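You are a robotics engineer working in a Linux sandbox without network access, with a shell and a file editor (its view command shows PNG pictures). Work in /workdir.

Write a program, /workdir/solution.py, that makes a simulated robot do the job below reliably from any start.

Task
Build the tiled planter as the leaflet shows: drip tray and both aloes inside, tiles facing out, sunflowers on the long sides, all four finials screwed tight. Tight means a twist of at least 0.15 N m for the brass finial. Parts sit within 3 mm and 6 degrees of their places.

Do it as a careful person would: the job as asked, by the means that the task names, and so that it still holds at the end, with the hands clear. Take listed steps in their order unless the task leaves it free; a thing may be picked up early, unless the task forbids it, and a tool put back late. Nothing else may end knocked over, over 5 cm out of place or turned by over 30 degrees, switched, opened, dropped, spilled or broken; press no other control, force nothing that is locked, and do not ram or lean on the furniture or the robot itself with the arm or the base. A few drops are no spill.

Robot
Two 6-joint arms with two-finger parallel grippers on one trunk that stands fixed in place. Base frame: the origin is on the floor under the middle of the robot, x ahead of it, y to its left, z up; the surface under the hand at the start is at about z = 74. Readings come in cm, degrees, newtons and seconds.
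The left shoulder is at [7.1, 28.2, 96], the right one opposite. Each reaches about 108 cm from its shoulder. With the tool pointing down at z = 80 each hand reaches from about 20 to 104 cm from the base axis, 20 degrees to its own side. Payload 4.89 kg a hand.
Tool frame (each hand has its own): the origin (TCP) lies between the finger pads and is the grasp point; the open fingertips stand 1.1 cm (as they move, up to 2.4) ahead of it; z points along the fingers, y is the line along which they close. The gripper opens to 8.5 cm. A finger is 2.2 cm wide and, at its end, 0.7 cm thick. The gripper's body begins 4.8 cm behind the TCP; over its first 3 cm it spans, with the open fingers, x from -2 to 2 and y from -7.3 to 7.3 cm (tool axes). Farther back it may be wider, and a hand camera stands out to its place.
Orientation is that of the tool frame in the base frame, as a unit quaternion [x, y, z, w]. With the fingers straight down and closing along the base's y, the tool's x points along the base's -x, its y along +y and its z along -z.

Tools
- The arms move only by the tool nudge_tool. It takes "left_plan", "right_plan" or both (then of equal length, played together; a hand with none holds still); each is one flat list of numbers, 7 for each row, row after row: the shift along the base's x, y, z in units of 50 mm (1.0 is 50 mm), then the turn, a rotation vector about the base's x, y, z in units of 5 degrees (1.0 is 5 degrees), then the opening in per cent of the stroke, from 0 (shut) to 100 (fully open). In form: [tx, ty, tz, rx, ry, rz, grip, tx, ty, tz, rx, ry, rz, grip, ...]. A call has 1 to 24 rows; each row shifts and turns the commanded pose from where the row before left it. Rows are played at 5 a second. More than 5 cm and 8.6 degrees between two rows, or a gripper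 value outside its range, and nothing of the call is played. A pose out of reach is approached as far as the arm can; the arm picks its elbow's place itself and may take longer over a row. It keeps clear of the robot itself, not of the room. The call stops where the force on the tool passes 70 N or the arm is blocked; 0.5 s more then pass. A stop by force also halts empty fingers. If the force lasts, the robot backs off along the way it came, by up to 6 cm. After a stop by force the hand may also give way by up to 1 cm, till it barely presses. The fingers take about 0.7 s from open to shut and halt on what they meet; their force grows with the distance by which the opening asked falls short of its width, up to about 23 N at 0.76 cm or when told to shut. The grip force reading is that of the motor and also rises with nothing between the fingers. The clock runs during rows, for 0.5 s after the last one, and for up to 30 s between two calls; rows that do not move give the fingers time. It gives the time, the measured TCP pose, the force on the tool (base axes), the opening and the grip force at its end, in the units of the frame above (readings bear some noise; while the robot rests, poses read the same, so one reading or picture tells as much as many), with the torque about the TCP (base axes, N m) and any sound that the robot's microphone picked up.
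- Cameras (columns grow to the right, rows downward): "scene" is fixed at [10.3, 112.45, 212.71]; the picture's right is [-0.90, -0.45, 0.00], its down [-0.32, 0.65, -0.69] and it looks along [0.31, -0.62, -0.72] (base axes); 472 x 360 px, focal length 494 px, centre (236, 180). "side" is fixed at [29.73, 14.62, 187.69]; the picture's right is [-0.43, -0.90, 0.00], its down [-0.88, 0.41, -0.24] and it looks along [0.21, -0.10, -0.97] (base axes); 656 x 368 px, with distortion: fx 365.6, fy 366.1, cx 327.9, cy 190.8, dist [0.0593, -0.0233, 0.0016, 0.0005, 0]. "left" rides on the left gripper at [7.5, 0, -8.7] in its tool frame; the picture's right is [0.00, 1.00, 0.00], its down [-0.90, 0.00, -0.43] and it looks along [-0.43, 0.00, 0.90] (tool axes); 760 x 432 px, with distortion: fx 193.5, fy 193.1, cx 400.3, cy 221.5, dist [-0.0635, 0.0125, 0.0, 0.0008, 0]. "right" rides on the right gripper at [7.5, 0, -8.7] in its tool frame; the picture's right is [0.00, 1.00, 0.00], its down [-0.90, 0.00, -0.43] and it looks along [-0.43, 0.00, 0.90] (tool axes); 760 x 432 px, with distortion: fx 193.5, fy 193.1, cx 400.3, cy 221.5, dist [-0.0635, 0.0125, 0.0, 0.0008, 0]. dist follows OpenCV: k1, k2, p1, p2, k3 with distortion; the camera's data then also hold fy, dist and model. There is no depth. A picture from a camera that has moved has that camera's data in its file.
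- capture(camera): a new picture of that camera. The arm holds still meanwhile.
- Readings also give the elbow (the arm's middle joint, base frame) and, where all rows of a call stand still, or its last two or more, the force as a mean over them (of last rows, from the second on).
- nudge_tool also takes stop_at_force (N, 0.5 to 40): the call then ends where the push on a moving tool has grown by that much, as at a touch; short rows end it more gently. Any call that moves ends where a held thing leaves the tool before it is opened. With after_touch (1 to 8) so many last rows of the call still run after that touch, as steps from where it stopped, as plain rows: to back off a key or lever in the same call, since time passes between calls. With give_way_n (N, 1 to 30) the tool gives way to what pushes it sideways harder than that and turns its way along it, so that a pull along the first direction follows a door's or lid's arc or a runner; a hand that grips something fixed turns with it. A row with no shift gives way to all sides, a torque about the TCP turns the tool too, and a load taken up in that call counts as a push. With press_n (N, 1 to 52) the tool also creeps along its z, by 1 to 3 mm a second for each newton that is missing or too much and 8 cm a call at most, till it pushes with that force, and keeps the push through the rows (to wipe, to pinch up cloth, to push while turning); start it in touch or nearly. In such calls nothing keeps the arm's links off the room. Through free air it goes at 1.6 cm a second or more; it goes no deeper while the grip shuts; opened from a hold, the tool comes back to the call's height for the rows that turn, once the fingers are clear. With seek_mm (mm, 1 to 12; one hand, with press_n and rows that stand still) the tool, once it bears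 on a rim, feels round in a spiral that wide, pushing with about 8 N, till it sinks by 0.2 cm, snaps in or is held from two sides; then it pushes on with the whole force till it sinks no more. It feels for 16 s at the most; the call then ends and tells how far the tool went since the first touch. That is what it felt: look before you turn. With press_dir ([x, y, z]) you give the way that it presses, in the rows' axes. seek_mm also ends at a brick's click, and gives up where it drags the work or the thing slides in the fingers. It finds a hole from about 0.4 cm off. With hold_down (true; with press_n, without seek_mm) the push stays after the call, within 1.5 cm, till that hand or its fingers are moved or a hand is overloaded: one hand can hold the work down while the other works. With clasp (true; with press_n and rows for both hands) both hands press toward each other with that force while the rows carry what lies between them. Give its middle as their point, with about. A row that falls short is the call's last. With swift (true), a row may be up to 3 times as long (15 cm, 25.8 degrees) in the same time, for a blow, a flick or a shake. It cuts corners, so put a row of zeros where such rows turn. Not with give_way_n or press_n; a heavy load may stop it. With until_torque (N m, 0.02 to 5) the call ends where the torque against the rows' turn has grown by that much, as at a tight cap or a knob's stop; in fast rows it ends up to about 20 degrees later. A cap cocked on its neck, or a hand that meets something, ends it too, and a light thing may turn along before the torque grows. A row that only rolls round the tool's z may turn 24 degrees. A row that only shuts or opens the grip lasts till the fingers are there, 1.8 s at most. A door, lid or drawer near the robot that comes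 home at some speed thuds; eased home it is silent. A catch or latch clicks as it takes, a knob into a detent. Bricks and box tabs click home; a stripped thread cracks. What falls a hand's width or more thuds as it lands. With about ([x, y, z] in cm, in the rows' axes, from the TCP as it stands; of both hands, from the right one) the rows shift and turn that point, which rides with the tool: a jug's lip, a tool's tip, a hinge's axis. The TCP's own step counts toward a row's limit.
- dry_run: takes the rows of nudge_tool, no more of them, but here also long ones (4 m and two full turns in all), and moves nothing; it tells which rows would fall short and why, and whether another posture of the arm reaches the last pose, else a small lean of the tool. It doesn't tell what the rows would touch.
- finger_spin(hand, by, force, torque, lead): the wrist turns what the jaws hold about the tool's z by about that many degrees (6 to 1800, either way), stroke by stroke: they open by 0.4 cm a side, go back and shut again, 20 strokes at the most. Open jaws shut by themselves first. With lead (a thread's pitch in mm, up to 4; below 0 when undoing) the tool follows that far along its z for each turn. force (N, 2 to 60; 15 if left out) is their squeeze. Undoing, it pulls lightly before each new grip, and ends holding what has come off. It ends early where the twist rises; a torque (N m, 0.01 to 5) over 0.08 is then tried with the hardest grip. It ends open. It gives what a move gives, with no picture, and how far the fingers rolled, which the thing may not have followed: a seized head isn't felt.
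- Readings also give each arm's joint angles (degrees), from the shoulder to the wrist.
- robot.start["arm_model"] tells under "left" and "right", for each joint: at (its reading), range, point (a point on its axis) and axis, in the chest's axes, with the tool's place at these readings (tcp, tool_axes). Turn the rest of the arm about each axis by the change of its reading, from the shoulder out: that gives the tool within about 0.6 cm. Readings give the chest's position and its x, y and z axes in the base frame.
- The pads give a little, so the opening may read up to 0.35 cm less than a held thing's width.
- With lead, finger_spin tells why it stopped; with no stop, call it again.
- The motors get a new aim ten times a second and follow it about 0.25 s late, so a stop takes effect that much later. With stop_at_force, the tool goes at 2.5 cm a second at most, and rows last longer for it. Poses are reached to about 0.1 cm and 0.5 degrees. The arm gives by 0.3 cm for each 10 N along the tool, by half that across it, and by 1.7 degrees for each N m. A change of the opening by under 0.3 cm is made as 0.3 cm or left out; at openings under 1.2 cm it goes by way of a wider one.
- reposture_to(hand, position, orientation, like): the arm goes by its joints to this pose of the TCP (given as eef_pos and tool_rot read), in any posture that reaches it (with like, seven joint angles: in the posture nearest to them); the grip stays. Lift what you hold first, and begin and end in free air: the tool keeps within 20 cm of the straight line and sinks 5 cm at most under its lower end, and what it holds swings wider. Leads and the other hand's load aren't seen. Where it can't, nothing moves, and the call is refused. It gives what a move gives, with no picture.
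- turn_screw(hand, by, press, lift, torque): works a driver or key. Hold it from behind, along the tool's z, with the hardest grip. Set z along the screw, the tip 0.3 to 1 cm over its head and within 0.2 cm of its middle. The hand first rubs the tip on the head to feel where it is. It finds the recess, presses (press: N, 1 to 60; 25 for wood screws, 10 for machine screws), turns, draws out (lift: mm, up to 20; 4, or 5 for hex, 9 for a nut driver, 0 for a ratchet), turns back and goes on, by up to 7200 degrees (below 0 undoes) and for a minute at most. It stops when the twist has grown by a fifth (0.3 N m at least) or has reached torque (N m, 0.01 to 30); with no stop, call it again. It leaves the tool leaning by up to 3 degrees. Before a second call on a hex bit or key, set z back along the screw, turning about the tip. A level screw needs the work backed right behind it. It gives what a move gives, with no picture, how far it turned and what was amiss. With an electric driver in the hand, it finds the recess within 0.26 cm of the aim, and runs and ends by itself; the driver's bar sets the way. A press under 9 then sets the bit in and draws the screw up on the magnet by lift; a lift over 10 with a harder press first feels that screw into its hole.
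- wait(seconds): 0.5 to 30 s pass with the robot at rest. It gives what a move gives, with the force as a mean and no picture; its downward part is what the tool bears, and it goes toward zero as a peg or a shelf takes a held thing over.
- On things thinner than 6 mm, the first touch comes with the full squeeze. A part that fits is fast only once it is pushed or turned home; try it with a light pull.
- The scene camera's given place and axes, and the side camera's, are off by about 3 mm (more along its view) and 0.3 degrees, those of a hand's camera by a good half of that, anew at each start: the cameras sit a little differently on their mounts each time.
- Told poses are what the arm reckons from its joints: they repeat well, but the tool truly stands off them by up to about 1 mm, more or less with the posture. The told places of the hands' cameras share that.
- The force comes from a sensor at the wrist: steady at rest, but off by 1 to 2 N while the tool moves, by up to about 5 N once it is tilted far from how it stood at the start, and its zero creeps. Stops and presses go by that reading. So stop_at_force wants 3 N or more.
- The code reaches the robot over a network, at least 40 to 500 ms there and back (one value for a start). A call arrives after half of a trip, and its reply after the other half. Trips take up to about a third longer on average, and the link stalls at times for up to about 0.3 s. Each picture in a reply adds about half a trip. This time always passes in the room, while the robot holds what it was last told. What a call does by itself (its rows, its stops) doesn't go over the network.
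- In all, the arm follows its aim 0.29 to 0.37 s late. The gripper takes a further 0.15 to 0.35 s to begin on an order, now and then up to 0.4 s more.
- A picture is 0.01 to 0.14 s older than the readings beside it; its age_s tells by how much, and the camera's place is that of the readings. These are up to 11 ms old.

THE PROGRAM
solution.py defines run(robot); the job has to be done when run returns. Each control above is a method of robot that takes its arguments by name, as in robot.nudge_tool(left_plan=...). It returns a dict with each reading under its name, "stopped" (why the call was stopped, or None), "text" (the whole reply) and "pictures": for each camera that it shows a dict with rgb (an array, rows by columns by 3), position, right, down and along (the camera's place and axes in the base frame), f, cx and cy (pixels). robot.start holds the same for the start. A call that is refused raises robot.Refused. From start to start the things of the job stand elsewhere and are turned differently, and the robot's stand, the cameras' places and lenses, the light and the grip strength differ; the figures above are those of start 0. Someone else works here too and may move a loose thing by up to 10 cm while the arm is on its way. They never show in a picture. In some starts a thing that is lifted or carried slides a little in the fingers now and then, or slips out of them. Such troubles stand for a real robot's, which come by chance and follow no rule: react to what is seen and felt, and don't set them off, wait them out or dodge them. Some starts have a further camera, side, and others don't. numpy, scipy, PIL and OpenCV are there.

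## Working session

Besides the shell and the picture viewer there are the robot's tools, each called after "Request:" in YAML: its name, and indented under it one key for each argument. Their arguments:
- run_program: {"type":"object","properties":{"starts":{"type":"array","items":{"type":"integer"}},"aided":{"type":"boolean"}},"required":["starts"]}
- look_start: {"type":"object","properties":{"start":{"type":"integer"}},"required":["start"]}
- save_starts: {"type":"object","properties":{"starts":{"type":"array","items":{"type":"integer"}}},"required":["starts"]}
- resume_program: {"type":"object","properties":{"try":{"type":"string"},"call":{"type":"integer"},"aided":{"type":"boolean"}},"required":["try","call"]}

Start 0 reads:
time: 0.0
left_eef_pos: [67.28, 33.51, 104.63]
left_tool_rot: [0.0, 1.0, 0.0, 0.0]
left_ft_force: [0.0, 0.0, 0.0]
left_moment: [0.0, 0.0, 0.0]
left_opening: 8.53
left_gripper_force: 0.1
left_joint angles: [-4.6, 16.4, 0.0, 85.3, 101.7, 90.0, -4.7]
left_elbow: [17.99, 42.31, 136.82]
right_eef_pos: [66.37, -25.18, 107.55]
right_tool_rot: [0.0, 1.0, 0.0, 0.0]
right_ft_force: [0.0, 0.0, 0.0]
right_moment: [0.0, 0.0, 0.0]
right_opening: 8.53
right_gripper_force: 0.0
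right_joint angles: [3.2, 16.9, 0.0, 80.3, 97.2, 90.0, 3.3]
right_elbow: [18.31, -40.61, 136.69]
chest position: [0.01, -0.01, 96.0]
chest axes: [[1.0, -0.0002, 0.0], [0.0002, 1.0, 0.0], [0.0, 0.0, 1.0]]
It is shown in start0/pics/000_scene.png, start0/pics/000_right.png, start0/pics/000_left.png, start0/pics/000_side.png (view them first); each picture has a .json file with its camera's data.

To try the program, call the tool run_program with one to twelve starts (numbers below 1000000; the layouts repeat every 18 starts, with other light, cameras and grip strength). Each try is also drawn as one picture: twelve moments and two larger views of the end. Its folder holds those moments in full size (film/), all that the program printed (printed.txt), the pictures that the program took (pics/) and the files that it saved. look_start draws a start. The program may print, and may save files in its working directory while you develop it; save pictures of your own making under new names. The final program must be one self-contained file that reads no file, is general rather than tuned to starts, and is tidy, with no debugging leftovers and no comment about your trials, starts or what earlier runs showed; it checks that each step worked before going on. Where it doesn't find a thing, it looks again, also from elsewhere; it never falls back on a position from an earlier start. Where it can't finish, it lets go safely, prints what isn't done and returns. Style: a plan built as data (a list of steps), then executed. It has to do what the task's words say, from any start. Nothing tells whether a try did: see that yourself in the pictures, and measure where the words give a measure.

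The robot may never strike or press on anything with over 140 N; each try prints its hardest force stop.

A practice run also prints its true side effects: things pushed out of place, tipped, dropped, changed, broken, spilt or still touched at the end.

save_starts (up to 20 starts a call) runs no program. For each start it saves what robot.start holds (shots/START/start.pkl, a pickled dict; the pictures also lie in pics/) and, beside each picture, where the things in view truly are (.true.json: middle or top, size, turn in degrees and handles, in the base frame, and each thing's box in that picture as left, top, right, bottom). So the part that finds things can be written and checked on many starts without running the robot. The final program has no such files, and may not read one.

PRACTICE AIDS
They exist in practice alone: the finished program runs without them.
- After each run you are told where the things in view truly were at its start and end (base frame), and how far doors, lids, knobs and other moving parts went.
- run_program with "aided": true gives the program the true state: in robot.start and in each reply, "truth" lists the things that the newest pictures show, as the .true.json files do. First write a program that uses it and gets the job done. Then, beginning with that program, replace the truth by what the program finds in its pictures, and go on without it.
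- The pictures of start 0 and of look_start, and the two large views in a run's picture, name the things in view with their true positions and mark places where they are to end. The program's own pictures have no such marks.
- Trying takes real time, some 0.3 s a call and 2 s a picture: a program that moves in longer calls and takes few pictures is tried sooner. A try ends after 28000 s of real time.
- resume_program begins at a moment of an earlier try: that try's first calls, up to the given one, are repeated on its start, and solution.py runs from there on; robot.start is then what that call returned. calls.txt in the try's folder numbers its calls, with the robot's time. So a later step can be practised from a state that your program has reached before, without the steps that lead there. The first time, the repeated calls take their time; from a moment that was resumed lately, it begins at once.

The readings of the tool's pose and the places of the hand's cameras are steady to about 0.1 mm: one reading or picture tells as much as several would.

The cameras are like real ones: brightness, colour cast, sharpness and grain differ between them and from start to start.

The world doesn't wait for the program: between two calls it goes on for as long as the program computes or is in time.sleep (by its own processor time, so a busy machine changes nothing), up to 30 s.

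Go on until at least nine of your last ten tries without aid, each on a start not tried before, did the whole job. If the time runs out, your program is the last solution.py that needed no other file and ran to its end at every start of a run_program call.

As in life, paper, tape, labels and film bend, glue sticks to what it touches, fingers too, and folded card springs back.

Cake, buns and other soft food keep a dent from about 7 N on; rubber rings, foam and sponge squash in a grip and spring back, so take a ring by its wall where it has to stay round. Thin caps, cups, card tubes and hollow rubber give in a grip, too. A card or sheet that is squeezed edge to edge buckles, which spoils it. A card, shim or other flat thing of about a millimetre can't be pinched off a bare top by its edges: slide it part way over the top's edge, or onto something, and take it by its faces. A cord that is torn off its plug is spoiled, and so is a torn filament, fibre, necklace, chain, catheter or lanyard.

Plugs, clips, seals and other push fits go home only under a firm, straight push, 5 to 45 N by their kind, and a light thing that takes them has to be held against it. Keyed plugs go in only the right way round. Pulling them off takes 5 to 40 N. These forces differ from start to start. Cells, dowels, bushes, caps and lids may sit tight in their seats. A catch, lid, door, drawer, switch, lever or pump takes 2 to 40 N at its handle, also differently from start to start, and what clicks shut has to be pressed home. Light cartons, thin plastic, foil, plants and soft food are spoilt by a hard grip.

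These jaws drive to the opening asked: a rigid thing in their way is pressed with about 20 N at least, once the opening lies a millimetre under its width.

```bash
cd /workdir; ls -laR . | head -60; cat start0/pics/*.json | head -150; nproc; free -g
```

```text
.:
total 16
drwxr-xr-x  4 agent agent 4096 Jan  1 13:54 .
drwxr-xr-x 22 root  root  4096 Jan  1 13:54 ..
drwxr-xr-x  2 agent agent 4096 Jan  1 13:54 pics
drwxr-xr-x  3 agent agent 4096 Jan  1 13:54 start0

./pics:
total 8
drwxr-xr-x 2 agent agent 4096 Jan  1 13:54 .
drwxr-xr-x 4 agent agent 4096 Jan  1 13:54 ..

./start0:
total 12
drwxr-xr-x 3 agent agent 4096 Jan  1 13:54 .
drwxr-xr-x 4 agent agent 4096 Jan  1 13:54 ..
drwxr-xr-x 2 agent agent 4096 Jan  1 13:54 pics

./start0/pics:
total 1672
drwxr-xr-x 2 agent agent   4096 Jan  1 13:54 .
drwxr-xr-x 3 agent agent   4096 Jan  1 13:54 ..
-rw-r--r-- 1 agent agent    269 Jan  1  1970 000_left.json
-rw-r--r-- 1 agent agent 483119 Jan  1  1970 000_left.png
-rw-r--r-- 1 agent agent    267 Jan  1  1970 000_right.json
-rw-r--r-- 1 agent agent 523345 Jan  1  1970 000_right.png
-rw-r--r-- 1 agent agent    197 Jan  1  1970 000_scene.json
-rw-r--r-- 1 agent agent 290229 Jan  1  1970 000_scene.png
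-rw-r--r-- 1 agent agent    275 Jan  1  1970 000_side.json
-rw-r--r-- 1 agent agent 388092 Jan  1  1970 000_side.png
{"position": [59.85, 33.55, 113.32], "right": [0.0002, 1.0, -0.0008], "down": [0.9025, 0.0001, 0.4308], "along": [0.4308, -0.0008, -0.9025], "f": 193.5, "cx": 400.3, "cy": 221.5, "fy": 193.1, "dist": [-0.0635, 0.0125, 0.0, 0.0008, 0], "model": "radial", "age_s": 0.038}{"position": [58.93, -25.06, 116.2], "right": [-0.0, 1.0, -0.0006], "down": [0.9026, 0.0003, 0.4305], "along": [0.4305, -0.0005, -0.9026], "f": 193.5, "cx": 400.3, "cy": 221.5, "fy": 193.1, "dist": [-0.0635, 0.0125, 0.0, 0.0008, 0], "model": "radial", "age_s": 0.045}{"position": [10.3, 112.45, 212.71], "right": [-0.8951, -0.4459, 0.0], "down": [-0.3222, 0.6468, -0.6912], "along": [0.3082, -0.6187, -0.7227], "f": 494.5, "cx": 236.0, "cy": 180.0, "age_s": 0.089}{"position": [29.73, 14.62, 187.69], "right": [-0.4264, -0.9045, 0.0], "down": [-0.8791, 0.4144, -0.2354], "along": [0.2129, -0.1004, -0.9719], "f": 365.6, "cx": 327.9, "cy": 190.8, "fy": 366.1, "dist": [0.0593, -0.0233, 0.0016, 0.0005, 0], "model": "radial", "age_s": 0.055}2
               total        used        free      shared  buff/cache   available
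Mem:               3           0           3           0           0           3
Swap:              0           0           0
```

View /workdir/start0/pics/000_scene.png

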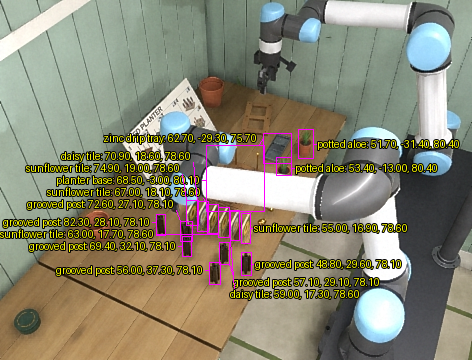

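View /workdir/start0/pics/000_side.png

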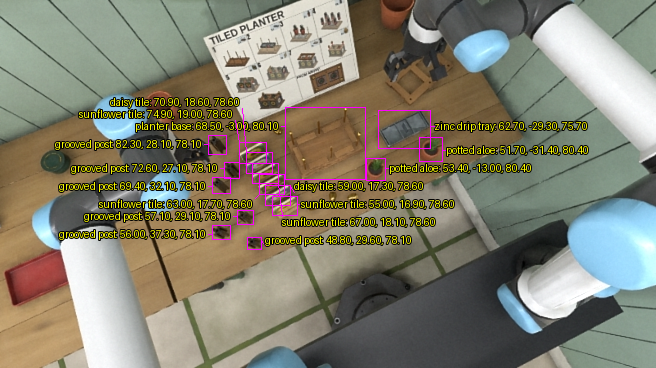

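View /workdir/start0/pics/000_left.png

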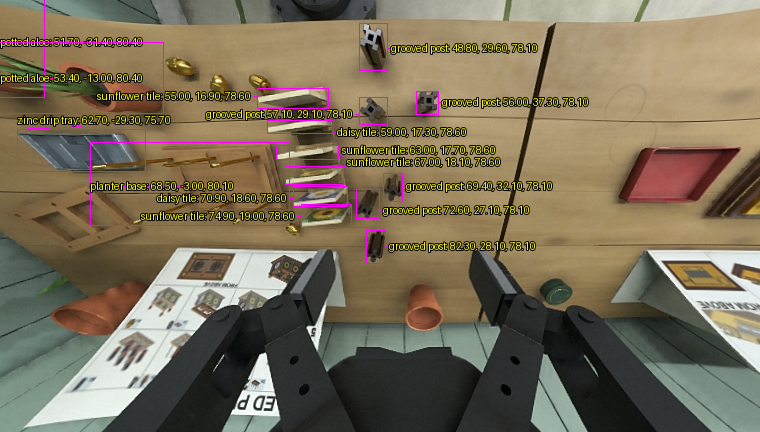

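View /workdir/start0/pics/000_right.png

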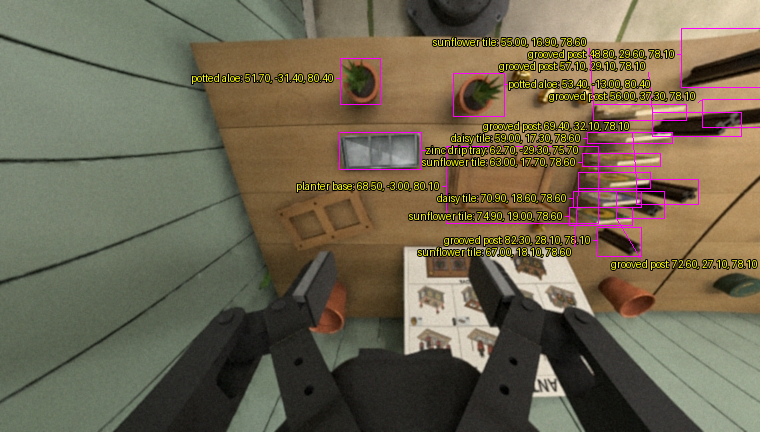

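Request:
save_starts:
  starts: [0,1,2,3,4,5,6,7,8,9,10,11,12,13,14,15,16,17]

```text
shots/0: start.pkl, pics/000_scene.true.json, pics/000_right.true.json, pics/000_left.true.json, pics/000_side.true.json
shots/1: start.pkl, pics/000_scene.true.json, pics/000_right.true.json, pics/000_left.true.json, pics/000_side.true.json
shots/2: start.pkl, pics/000_scene.true.json, pics/000_right.true.json, pics/000_left.true.json, pics/000_side.true.json
shots/3: start.pkl, pics/000_scene.true.json, pics/000_right.true.json, pics/000_left.true.json, pics/000_side.true.json
shots/4: start.pkl, pics/000_scene.true.json, pics/000_right.true.json, pics/000_left.true.json, pics/000_side.true.json
shots/5: start.pkl, pics/000_scene.true.json, pics/000_right.true.json, pics/000_left.true.json, pics/000_side.true.json
shots/6: start.pkl, pics/000_scene.true.json, pics/000_right.true.json, pics/000_left.true.json, pics/000_side.true.json
shots/7: start.pkl, pics/000_scene.true.json, pics/000_right.true.json, pics/000_left.true.json, pics/000_side.true.json
shots/8: start.pkl, pics/000_scene.true.json, pics/000_right.true.json, pics/000_left.true.json, pics/000_side.true.json
shots/9: start.pkl, pics/000_scene.true.json, pics/000_right.true.json, pics/000_left.true.json, pics/000_side.true.json
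shots/10: start.pkl, pics/000_scene.true.json, pics/000_right.true.json, pics/000_left.true.json, pics/000_side.true.json
shots/11: start.pkl, pics/000_scene.true.json, pics/000_right.true.json, pics/000_left.true.json, pics/000_side.true.json
shots/12: start.pkl, pics/000_scene.true.json, pics/000_right.true.json, pics/000_left.true.json, pics/000_side.true.json
shots/13: start.pkl, pics/000_scene.true.json, pics/000_right.true.json, pics/000_left.true.json, pics/000_side.true.json
shots/14: start.pkl, pics/000_scene.true.json, pics/000_right.true.json, pics/000_left.true.json, pics/000_side.true.json
shots/15: start.pkl, pics/000_scene.true.json, pics/000_right.true.json, pics/000_left.true.json, pics/000_side.true.json
shots/16: start.pkl, pics/000_scene.true.json, pics/000_right.true.json, pics/000_left.true.json, pics/000_side.true.json
shots/17: start.pkl, pics/000_scene.true.json, pics/000_right.true.json, pics/000_left.true.json, pics/000_side.true.json
```

```bash
cd /workdir; ls -R shots/0; python3 -c "
import pickle
d=pickle.load(open('shots/0/start.pkl','rb'))
for k,v in d.items():
    if k=='pictures':
        for c,p in v.items(): print(c,{kk:(vv.shape if hasattr(vv,'shape') and kk=='rgb' else vv) for kk,vv in p.items()})
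    else: print(k,':',v)
"; cat shots/0/pics/000_side.true.json; echo; cat shots/0/pics/000_right.true.json; python3 -c "import cv2,scipy,numpy,PIL,sys;print(cv2.__version__,scipy.__version__,numpy.__version__,sys.version)"; pip list 2>/dev/null
```

```text
shots/0:
pics
start.pkl

shots/0/pics:
000_left.json
000_left.png
000_left.true.json
000_right.json
000_right.png
000_right.true.json
000_scene.json
000_scene.png
000_scene.true.json
000_side.json
000_side.png
000_side.true.json
stopped : None
text : time: 0.0
left_eef_pos: [67.28, 33.51, 104.63]
left_tool_rot: [0.0, 1.0, 0.0, 0.0]
left_ft_force: [0.0, 0.0, 0.0]
left_moment: [0.0, 0.0, 0.0]
left_opening: 8.53
left_gripper_force: 0.1
left_joint angles: [-4.6, 16.4, 0.0, 85.3, 101.7, 90.0, -4.7]
left_elbow: [17.99, 42.31, 136.82]
right_eef_pos: [66.37, -25.18, 107.55]
right_tool_rot: [0.0, 1.0, 0.0, 0.0]
right_ft_force: [0.0, 0.0, 0.0]
right_moment: [0.0, 0.0, 0.0]
right_opening: 8.53
right_gripper_force: 0.0
right_joint angles: [3.2, 16.9, 0.0, 80.3, 97.2, 90.0, 3.3]
right_elbow: [18.31, -40.61, 136.69]
chest position: [0.01, -0.01, 96.0]
chest axes: [[1.0, -0.0002, 0.0], [0.0002, 1.0, 0.0], [0.0, 0.0, 1.0]]
time : 0.0
left_eef_pos : [67.28, 33.51, 104.63]
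left_tool_rot : [0.0, 1.0, 0.0, 0.0]
left_ft_force : [0.0, 0.0, 0.0]
left_moment : [0.0, 0.0, 0.0]
left_opening : 8.53
left_gripper_force : 0.1
left_joint angles : [-4.6, 16.4, 0.0, 85.3, 101.7, 90.0, -4.7]
left_elbow : [17.99, 42.31, 136.82]
right_eef_pos : [66.37, -25.18, 107.55]
right_tool_rot : [0.0, 1.0, 0.0, 0.0]
right_ft_force : [0.0, 0.0, 0.0]
right_moment : [0.0, 0.0, 0.0]
right_opening : 8.53
right_gripper_force : 0.0
right_joint angles : [3.2, 16.9, 0.0, 80.3, 97.2, 90.0, 3.3]
right_elbow : [18.31, -40.61, 136.69]
chest position : [0.01, -0.01, 96.0]
chest axes : [[1.0, -0.0002, 0.0], [0.0002, 1.0, 0.0], [0.0, 0.0, 1.0]]
scene {'position': array([ 10.3 , 112.45, 212.71]), 'right': array([-0.8951, -0.4459,  0.    ]), 'down': array([-0.3222,  0.6468, -0.6912]), 'along': array([ 0.3082, -0.6187, -0.7227]), 'f': 494.5, 'cx': 236.0, 'cy': 180.0, 'age_s': 0.089, 'rgb': (360, 472, 3)}
right {'position': array([ 58.93, -25.06, 116.2 ]), 'right': array([-0.e+00,  1.e+00, -6.e-04]), 'down': array([9.026e-01, 3.000e-04, 4.305e-01]), 'along': array([ 4.305e-01, -5.000e-04, -9.026e-01]), 'f': 193.5, 'cx': 400.3, 'cy': 221.5, 'fy': 193.1, 'dist': array([-0.0635,  0.0125,  0.    ,  0.0008,  0.    ]), 'model': 'radial', 'age_s': 0.045, 'rgb': (432, 760, 3)}
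left {'position': array([ 59.85,  33.55, 113.32]), 'right': array([ 2.e-04,  1.e+00, -8.e-04]), 'down': array([9.025e-01, 1.000e-04, 4.308e-01]), 'along': array([ 4.308e-01, -8.000e-04, -9.025e-01]), 'f': 193.5, 'cx': 400.3, 'cy': 221.5, 'fy': 193.1, 'dist': array([-0.0635,  0.0125,  0.    ,  0.0008,  0.    ]), 'model': 'radial', 'age_s': 0.038, 'rgb': (432, 760, 3)}
side {'position': array([ 29.73,  14.62, 187.69]), 'right': array([-0.4264, -0.9045,  0.    ]), 'down': array([-0.8791,  0.4144, -0.2354]), 'along': array([ 0.2129, -0.1004, -0.9719]), 'f': 365.6, 'cx': 327.9, 'cy': 190.8, 'fy': 366.1, 'dist': array([ 0.0593, -0.0233,  0.0016,  0.0005,  0.    ]), 'model': 'radial', 'age_s': 0.055, 'rgb': (368, 656, 3)}
arm_model : {'left': {'at': [-4.64, 16.39, 0.0, 85.3, 101.7, 89.99, -4.65], 'range': [[-170.0, 170.0], [-95.0, 112.0], [0.0, 0.0], [2.0, 164.0], [-66.0, 273.0], [-170.0, 170.0], [-175.0, 175.0]], 'point': [[6.0, 42.0, 0.0], [7.12, 28.25, 0.0], [7.12, 28.25, 0.0], [18.01, 42.27, 40.77], [56.27, 45.38, 32.83], [57.3, 32.72, 32.83], [67.27, 33.52, 22.83]], 'axis': [[0.0, 0.0, -1.0], [-0.0809, 0.9967, 0.0], [0.0, 0.0, 0.0], [-0.0809, 0.9967, 0.0], [0.0809, -0.9967, 0.0], [0.9967, 0.0809, 0.0002], [-0.0002, 0.0002, 1.0]], 'slides': [False, False, False, False, False, False, False], 'tcp': [67.27, 33.52, 8.63], 'tool_axes': [[-1.0, 0.0003, -0.0002], [0.0003, 1.0, -0.0002], [0.0002, -0.0002, -1.0]]}, 'right': {'at': [3.25, 16.89, 0.0, 80.3, 97.2, 90.01, 3.26], 'range': [[-170.0, 170.0], [-95.0, 112.0], [0.0, 0.0], [2.0, 164.0], [-66.0, 273.0], [-170.0, 170.0], [-175.0, 175.0]], 'point': [[6.0, -42.0, 0.0], [5.22, -28.22, 0.0], [5.22, -28.22, 0.0], [18.29, -40.6, 40.67], [57.12, -38.4, 35.75], [56.4, -25.72, 35.75], [66.38, -25.15, 25.75]], 'axis': [[0.0, 0.0, 1.0], [-0.0566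, 0.9984, 0.0], [0.0, 0.0, 0.0], [-0.0566, 0.9984, 0.0], [0.0566, -0.9984, 0.0], [-0.9984, -0.0566, 0.0], [0.0, -0.0001, -1.0]], 'slides': [False, False, False, False, False, False, False], 'tcp': [66.38, -25.15, 11.55], 'tool_axes': [[-1.0, 0.0003, 0.0], [0.0003, 1.0, -0.0001], [0.0, -0.0001, -1.0]]}}
{"time_s": 0.0, "things": [{"name": "planter base", "centre": [68.5, -3.0, 80.1], "size": [22.9, 13.8, 12.3], "yaw": -90.0, "tilt": 0, "foot_top_z": [74.0, 86.3], "box": [285, 107, 365, 179]}, {"name": "grooved post", "centre": [69.4, 32.1, 78.1], "size": [2.4, 2.4, 8.2], "yaw": 118.0, "tilt": 0, "foot_top_z": [74.0, 82.2], "box": [212, 177, 230, 193]}, {"name": "grooved post", "centre": [57.1, 29.1, 78.1], "size": [2.4, 2.4, 8.2], "yaw": 50.0, "tilt": 0, "foot_top_z": [74.0, 82.2], "box": [237, 210, 253, 224]}, {"name": "grooved post", "centre": [82.3, 28.1, 78.1], "size": [2.4, 2.4, 8.2], "yaw": -57.0, "tilt": 0, "foot_top_z": [74.0, 82.2], "box": [208, 135, 226, 154]}, {"name": "grooved post", "centre": [56.0, 37.3, 78.1], "size": [2.4, 2.4, 8.2], "yaw": -89.0, "tilt": 0, "foot_top_z": [74.0, 82.2], "box": [212, 225, 230, 239]}, {"name": "grooved post", "centre": [48.8, 29.6, 78.1], "size": [2.4, 2.4, 8.2], "yaw": 71.0, "tilt": 0, "foot_top_z": [74.0, 82.2], "box": [247, 237, 261, 249]}, {"name": "grooved post", "centre": [72.6, 27.1, 78.1], "size": [2.4, 2.4, 8.2], "yaw": 154.0, "tilt": 0, "foot_top_z": [74.0, 82.2], "box": [224, 162, 239, 178]}, {"name": "sunflower tile", "centre": [55.0, 16.9, 78.6], "size": [7.6, 0.7, 7.6], "yaw": -84.0, "tilt": 0, "foot_top_z": [74.8, 82.4], "box": [272, 196, 297, 215]}, {"name": "sunflower tile", "centre": [63.0, 17.7, 78.6], "size": [7.6, 0.7, 7.6], "yaw": -84.0, "tilt": 0, "foot_top_z": [74.8, 82.4], "box": [259, 174, 284, 194]},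 {"name": "sunflower tile", "centre": [67.0, 18.1, 78.6], "size": [7.6, 0.7, 7.6], "yaw": -84.0, "tilt": 0, "foot_top_z": [74.8, 82.4], "box": [252, 163, 278, 183]}, {"name": "sunflower tile", "centre": [74.9, 19.0, 78.6], "size": [7.6, 0.7, 7.6], "yaw": -84.0, "tilt": 0, "foot_top_z": [74.8, 82.4], "box": [239, 142, 266, 163]}, {"name": "daisy tile", "centre": [59.0, 17.3, 78.6], "size": [7.6, 0.7, 7.6], "yaw": -84.0, "tilt": 0, "foot_top_z": [74.8, 82.4], "box": [265, 185, 290, 205]}, {"name": "daisy tile", "centre": [70.9, 18.6, 78.6], "size": [7.6, 0.7, 7.6], "yaw": -84.0, "tilt": 0, "foot_top_z": [74.8, 82.4], "box": [246, 152, 272, 173]}, {"name": "zinc drip tray", "centre": [62.7, -29.3, 75.7], "size": [15.9, 6.5, 3.4], "yaw": -88.0, "tilt": 0, "foot_top_z": [74.0, 77.4], "box": [378, 110, 430, 148]}, {"name": "potted aloe", "centre": [51.7, -31.4, 80.4], "size": [5.6, 5.5, 12.8], "yaw": -41.0, "tilt": 0, "foot_top_z": [74.0, 86.8], "box": [419, 137, 442, 161]}, {"name": "potted aloe", "centre": [53.4, -13.0, 80.4], "size": [5.6, 5.5, 12.8], "yaw": 91.0, "tilt": 0, "foot_top_z": [74.0, 86.8], "box": [366, 158, 385, 180]}]}
{"time_s": 0.0, "things": [{"name": "planter base", "centre": [68.5, -3.0, 80.1], "size": [22.9, 13.8, 12.3], "yaw": -90.0, "tilt": 0, "foot_top_z": [74.0, 86.3], "box": [446, 146, 598, 223]}, {"name": "grooved post", "centre": [69.4, 32.1, 78.1], "size": [2.4, 2.4, 8.2], "yaw": 118.0, "tilt": 0, "foot_top_z": [74.0, 82.2], "box": [636, 179, 698, 204]}, {"name": "grooved post", "centre": [57.1, 29.1, 78.1], "size": [2.4, 2.4, 8.2], "yaw": 50.0, "tilt": 0, "foot_top_z": [74.0, 82.2], "box": [652, 112, 741, 136]}, {"name": "grooved post", "centre": [82.3, 28.1, 78.1], "size": [2.4, 2.4, 8.2], "yaw": -57.0, "tilt": 0, "foot_top_z": [74.0, 82.2], "box":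 [597, 227, 641, 256]}, {"name": "grooved post", "centre": [56.0, 37.3, 78.1], "size": [2.4, 2.4, 8.2], "yaw": -89.0, "tilt": 0, "foot_top_z": [74.0, 82.2], "box": [702, 99, 829, 127]}, {"name": "grooved post", "centre": [48.8, 29.6, 78.1], "size": [2.4, 2.4, 8.2], "yaw": 71.0, "tilt": 0, "foot_top_z": [74.0, 82.2], "box": [681, 28, 832, 87]}, {"name": "grooved post", "centre": [72.6, 27.1, 78.1], "size": [2.4, 2.4, 8.2], "yaw": 154.0, "tilt": 0, "foot_top_z": [74.0, 82.2], "box": [616, 191, 664, 218]}, {"name": "sunflower tile", "centre": [55.0, 16.9, 78.6], "size": [7.6, 0.7, 7.6], "yaw": -84.0, "tilt": 0, "foot_top_z": [74.8, 82.4], "box": [593, 104, 686, 120]}, {"name": "sunflower tile", "centre": [63.0, 17.7, 78.6], "size": [7.6, 0.7, 7.6], "yaw": -84.0, "tilt": 0, "foot_top_z": [74.8, 82.4], "box": [582, 153, 660, 166]}, {"name": "sunflower tile", "centre": [67.0, 18.1, 78.6], "size": [7.6, 0.7, 7.6], "yaw": -84.0, "tilt": 0, "foot_top_z": [74.8, 82.4], "box": [578, 172, 650, 188]}, {"name": "sunflower tile", "centre": [74.9, 19.0, 78.6], "size": [7.6, 0.7, 7.6], "yaw": -84.0, "tilt": 0, "foot_top_z": [74.8, 82.4], "box": [569, 207, 632, 225]}, {"name": "daisy tile", "centre": [59.0, 17.3, 78.6], "size": [7.6, 0.7, 7.6], "yaw": -84.0, "tilt": 0, "foot_top_z": [74.8, 82.4], "box": [587, 132, 672, 143]}, {"name": "daisy tile", "centre": [70.9, 18.6, 78.6], "size": [7.6, 0.7, 7.6], "yaw": -84.0, "tilt": 0, "foot_top_z": [74.8, 82.4], "box": [573, 191, 641, 207]}, {"name": "zinc drip tray", "centre": [62.7, -29.3, 75.7], "size": [15.9, 6.5, 3.4], "yaw": -88.0, "tilt": 0, "foot_top_z": [74.0, 77.4], "box": [339, 132, 421, 169]}, {"name": "potted aloe", "centre": [51.7, -31.4, 80.4], "size": [5.6, 5.5, 12.8], "yaw": -41.0, "tilt": 0, "foot_top_z": [74.0, 86.8], "box": [340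, 58, 380, 104]}, {"name": "potted aloe", "centre": [53.4, -13.0, 80.4], "size": [5.6, 5.5, 12.8], "yaw": 91.0, "tilt": 0, "foot_top_z": [74.0, 86.8], "box": [453, 73, 504, 116]}]}4.12.0 1.16.1 2.3.5 3.13.15 (main, Aug  5 2026, 12:25:43) [GCC 15.3.0]
```

```bash
cd /workdir; mkdir -p v; cat > up.py <<'E'
import sys,cv2
# up.py in out scale [l t r b]
im=cv2.imread(sys.argv[1]); s=float(sys.argv[3])
if len(sys.argv)>4:
    l,t,r,b=map(int,sys.argv[4:8]); im=im[t:b,l:r]
cv2.imwrite(sys.argv[2],cv2.resize(im,None,fx=s,fy=s,interpolation=cv2.INTER_CUBIC))
E
python3 up.py shots/0/pics/000_side.png v/a.png 4 180 0 470 260; python3 up.py shots/0/pics/000_left.png v/b.png 3 0 0 480 432;python3 -c "
import json,glob
for s in range(18):
    print('---',s)
    seen={}
    for c in ['scene','side','left','right']:
        for t in json.load(open(f'shots/{s}/pics/000_{c}.true.json'))['things']:
            seen[(t['name'],tuple(t['centre']))]=t
    import collections
    g=collections.defaultdict(list)
    for k,t in seen.items(): g[t['name']].append((t['centre'],t['yaw']))
    for n,v in g.items(): print(n,[x['size'] for k,x in seen.items() if k[0]==n][0],v)
" | head -70
```

```text
--- 0
planter base [22.9, 13.8, 12.3] [([68.5, -3.0, 80.1], -90.0)]
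grooved post [2.4, 2.4, 8.2] [([69.4, 32.1, 78.1], 118.0), ([57.1, 29.1, 78.1], 50.0), ([82.3, 28.1, 78.1], -57.0), ([56.0, 37.3, 78.1], -89.0), ([48.8, 29.6, 78.1], 71.0), ([72.6, 27.1, 78.1], 154.0)]
sunflower tile [7.6, 0.7, 7.6] [([55.0, 16.9, 78.6], -84.0), ([63.0, 17.7, 78.6], -84.0), ([67.0, 18.1, 78.6], -84.0), ([74.9, 19.0, 78.6], -84.0)]
daisy tile [7.6, 0.7, 7.6] [([59.0, 17.3, 78.6], -84.0), ([70.9, 18.6, 78.6], -84.0)]
zinc drip tray [15.9, 6.5, 3.4] [([62.7, -29.3, 75.7], -88.0)]
potted aloe [5.6, 5.5, 12.8] [([51.7, -31.4, 80.4], -41.0), ([53.4, -13.0, 80.4], 91.0)]
--- 1
planter base [22.9, 13.8, 12.3] [([80.1, -2.9, 80.1], 2.0)]
grooved post [2.4, 2.4, 8.2] [([86.8, 33.9, 78.1], -9.0), ([77.8, 39.4, 78.1], 77.0), ([73.9, 46.5, 78.1], 167.0), ([86.6, 12.0, 78.1], 31.0), ([70.6, 28.9, 78.1], -72.0), ([89.7, 23.3, 78.1], -130.0)]
sunflower tile [7.6, 0.7, 7.6] [([59.7, 13.5, 78.6], -70.0), ([67.2, 16.3, 78.6], -70.0), ([71.0, 17.7, 78.6], -70.0), ([78.5, 20.5, 78.6], -70.0)]
daisy tile [7.6, 0.7, 7.6] [([63.5, 14.9, 78.6], -70.0), ([74.7, 19.1, 78.6], -70.0)]
zinc drip tray [15.9, 6.5, 3.4] [([80.2, -20.6, 75.7], -117.0)]
potted aloe [5.6, 5.5, 12.8] [([60.8, -20.6, 80.4], 157.0), ([58.4, -32.0, 80.4], -101.0)]
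--- 2
planter base [22.9, 13.8, 12.3] [([85.9, 1.0, 80.1], -93.0)]
grooved post [2.4, 2.4, 8.2] [([62.4, 32.8, 78.1], -27.0), ([82.0, 32.7, 78.1], -88.0), ([84.9, 48.6, 78.1], 109.0), ([79.1, 39.2, 78.1], 110.0), ([73.4, 8.6, 78.1], 97.0), ([90.6, 40.2, 78.1], -167.0)]
sunflower tile [7.6, 0.7, 7.6] [([69.9, 23.5, 78.6], -90.0), ([77.9, 23.6, 78.6], -90.0), ([81.9, 23.6, 78.6], -90.0), ([89.9, 23.7, 78.6], -90.0)]
daisy tile [7.6, 0.7, 7.6] [([73.9, 23.5, 78.6], -90.0), ([85.9, 23.6, 78.6], -90.0)]
zinc drip tray [15.9, 6.5, 3.4] [([77.5, -23.8, 75.7], -90.0)]
potted aloe [5.6, 5.5, 12.8] [([70.9, -4.1, 80.4], 177.0), ([73.4, -43.0, 80.4], 47.0)]
--- 3
planter base [22.9, 13.8, 12.3] [([86.4, 3.2, 80.1], -90.0)]
grooved post [2.4, 2.4, 8.2] [([104.5, 36.6, 78.1], 7.0), ([94.3, 23.9, 78.1], -141.0), ([67.8, 10.2, 78.1], -80.0), ([76.8, 40.4, 78.1], 149.0), ([82.7, 45.7, 78.1], -155.0), ([93.8, 30.3, 78.1], -179.0)]
sunflower tile [7.6, 0.7, 7.6] [([68.7, 20.8, 78.6], -82.0), ([76.6, 21.9, 78.6], -82.0), ([80.6, 22.5, 78.6], -82.0), ([88.5, 23.6, 78.6], -82.0)]
daisy tile [7.6, 0.7, 7.6] [([72.6, 21.4, 78.6], -82.0), ([84.5, 23.0, 78.6], -82.0)]
zinc drip tray [15.9, 6.5, 3.4] [([76.9, -32.7, 75.7], 139.0)]
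potted aloe [5.6, 5.5, 12.8] [([64.6, -18.7, 80.4], -171.0), ([70.1, -2.2, 80.4], -103.0)]
--- 4
planter base [22.9, 13.8, 12.3] [([79.4, 0.6, 80.1], -35.0)]
grooved post [2.4, 2.4, 8.2] [([80.7, 35.5, 78.1], -25.0), ([89.1, 30.0, 78.1], -172.0), ([91.0, 44.1, 78.1], -92.0), ([57.5, 14.5, 78.1], -62.0), ([71.3, 39.9, 78.1], 168.0), ([91.4, 19.7, 78.1], -83.0)]
sunflower tile [7.6, 0.7, 7.6] [([66.1, 22.4, 78.6], -88.0), ([74.1, 22.6, 78.6], -88.0), ([78.1, 22.8, 78.6], -88.0), ([86.1, 23.1, 78.6], -88.0)]
daisy tile [7.6, 0.7, 7.6] [([70.1, 22.5, 78.6], -88.0), ([82.1, 22.9, 78.6], -88.0)]
zinc drip tray [15.9, 6.5, 3.4] [([68.5, -38.7, 75.7], -52.0)]
potted aloe [5.6, 5.5, 12.8] [([61.7, -9.2, 80.4], -90.0), ([70.9, -18.6, 80.4], 158.0)]
--- 5
planter base [22.9, 13.8, 12.3] [([74.7, -14.4, 80.1], 104.0)]
grooved post [2.4, 2.4, 8.2] [([86.3, 3.2, 78.1], 59.0), ([71.7, 17.2, 78.1], -88.0), ([48.7, 29.9, 78.1], -110.0), ([69.2, 24.3, 78.1], -117.0), ([59.6, 17.7, 78.1], -157.0), ([70.8, 35.0, 78.1], 33.0)]
sunflower tile [7.6, 0.7, 7.6] [([54.9, 10.0, 78.6], -91.0), ([62.9, 9.9, 78.6], -91.0), ([66.9, 9.8, 78.6], -91.0), ([74.9, 9.7, 78.6], -91.0)]
daisy tile [7.6, 0.7, 7.6] [([58.9, 9.9, 78.6], -91.0), ([70.9, 9.7, 78.6], -91.0)]
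zinc drip tray [15.9, 6.5, 3.4] [([63.0, -40.8, 75.7], -90.0)]
potted aloe [5.6, 5.5, 12.8] [([53.3, -32.4, 80.4], -105.0), ([50.1, -41.2, 80.4], 128.0)]
--- 6
planter base [22.9, 13.8, 12.3] [([67.4, 3.4, 80.1], -94.0)]
grooved post [2.4, 2.4, 8.2] [([50.0, 46.7, 78.1], -46.0), ([50.5, 40.6, 78.1], 174.0), ([54.8, 12.0, 78.1], -171.0), ([54.1, 17.2, 78.1], 41.0), ([69.4, 43.1, 78.1], 27.0), ([60.3, 37.4, 78.1], -40.0)]
sunflower tile [7.6, 0.7, 7.6] [([53.4, 24.7, 78.6], -89.0), ([61.4, 24.8, 78.6], -89.0), ([65.4, 24.8, 78.6], -89.0), ([73.4, 24.9, 78.6], -89.0)]
daisy tile [7.6, 0.7, 7.6] [([57.4, 24.7, 78.6], -89.0), ([69.4, 24.9, 78.6], -89.0)]
zinc drip tray [15.9, 6.5, 3.4] [([58.9, -29.9, 75.7], 7.0)]
potted aloe [5.6, 5.5, 12.8] [([47.6, -14.6, 80.4], 110.0), ([64.5, -41.0, 80.4], 177.0)]
--- 7
planter base [22.9, 13.8, 12.3] [([66.0, -10.4, 80.1], 178.0)]
grooved post [2.4, 2.4, 8.2] [([57.8, 16.4, 78.1], -21.0), ([58.2, 1.5, 78.1], -155.0), ([86.4, -1.4, 78.1], 92.0), ([63.5, 42.7, 78.1], -14.0), ([81.0, 32.3, 78.1], -18.0), ([74.7, 33.3, 78.1], 134.0)]
sunflower tile [7.6, 0.7, 7.6] [([65.7, 22.9, 78.6], -89.0), ([73.7, 23.1, 78.6], -89.0), ([77.7, 23.2, 78.6], -89.0), ([85.7, 23.4, 78.6], -89.0)]
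daisy tile [7.6, 0.7, 7.6] [([69.7, 23.0, 78.6], -89.0), ([81.7, 23.3, 78.6], -89.0)]
zinc drip tray [15.9, 6.5, 3.4] [([66.7, -27.9, 75.7], 84.0)]
potted aloe [5.6, 5.5, 12.8] [([57.0, -22.1, 80.4], -93.0), ([58.8, -42.2, 80.4], -100.0)]
--- 8
planter base [22.9, 13.8, 12.3] [([64.7, -13.8, 80.1], -161.0)]
grooved post [2.4, 2.4, 8.2] [([48.4, 3.3, 78.1], -121.0), ([77.1, 34.4, 78.1], 153.0), ([55.8, 21.4, 78.1], 99.0), ([70.8, 22.5, 78.1], -131.0), ([51.9, 34.3, 78.1], -160.0), ([67.4, 30.3, 78.1], 10.0)]
sunflower tile [7.6, 0.7, 7.6] [([62.5, 14.3, 78.6], -91.0), ([70.5, 14.2, 78.6], -91.0), ([74.5, 14.1, 78.6], -91.0), ([82.5, 14.0, 78.6], -91.0)]
daisy tile [7.6, 0.7, 7.6] [([66.5, 14.2, 78.6], -91.0), ([78.5, 14.1, 78.6], -91.0)]
zinc drip tray [15.9, 6.5, 3.4] [([60.6, -37.0, 75.7], -90.0)]
potted aloe [5.6, 5.5, 12.8] [([52.8, -51.5, 80.4], -31.0), ([52.3, -40.3, 80.4], 92.0)]
--- 9
planter base [22.9, 13.8, 12.3] [([67.7, -3.5, 80.1], -88.0)]
grooved post [2.4, 2.4, 8.2] [([65.7, 31.9, 78.1], -124.0), ([87.0, 22.3, 78.1], -175.0), ([79.0, 8.2, 78.1], -53.0), ([56.1, 1.3, 78.1], -22.0), ([72.0, 32.1, 78.1], -178.0), ([47.5, 13.7, 78.1], -19.0)]
sunflower tile [7.6, 0.7, 7.6] [([57.4, 16.1, 78.6], -68.0), ([64.8, 19.2, 78.6], -68.0), ([68.5, 20.7, 78.6], -68.0), ([75.9, 23.7, 78.6], -68.0)]
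daisy tile [7.6, 0.7, 7.6] [([61.1, 17.7, 78.6], -68.0), ([72.2, 22.2, 78.6], -68.0)]
zinc drip tray [15.9, 6.5, 3.4] [([68.1, -21.8, 75.7], 6.0)]
potted aloe [5.6, 5.5, 12.8] [([48.8, 5.3, 80.4], 150.0), ([55.5, -34.0, 80.4], -151.0)]Exception ignored on flushing sys.stdout:
BrokenPipeError: [Errno 32] Broken pipe
```

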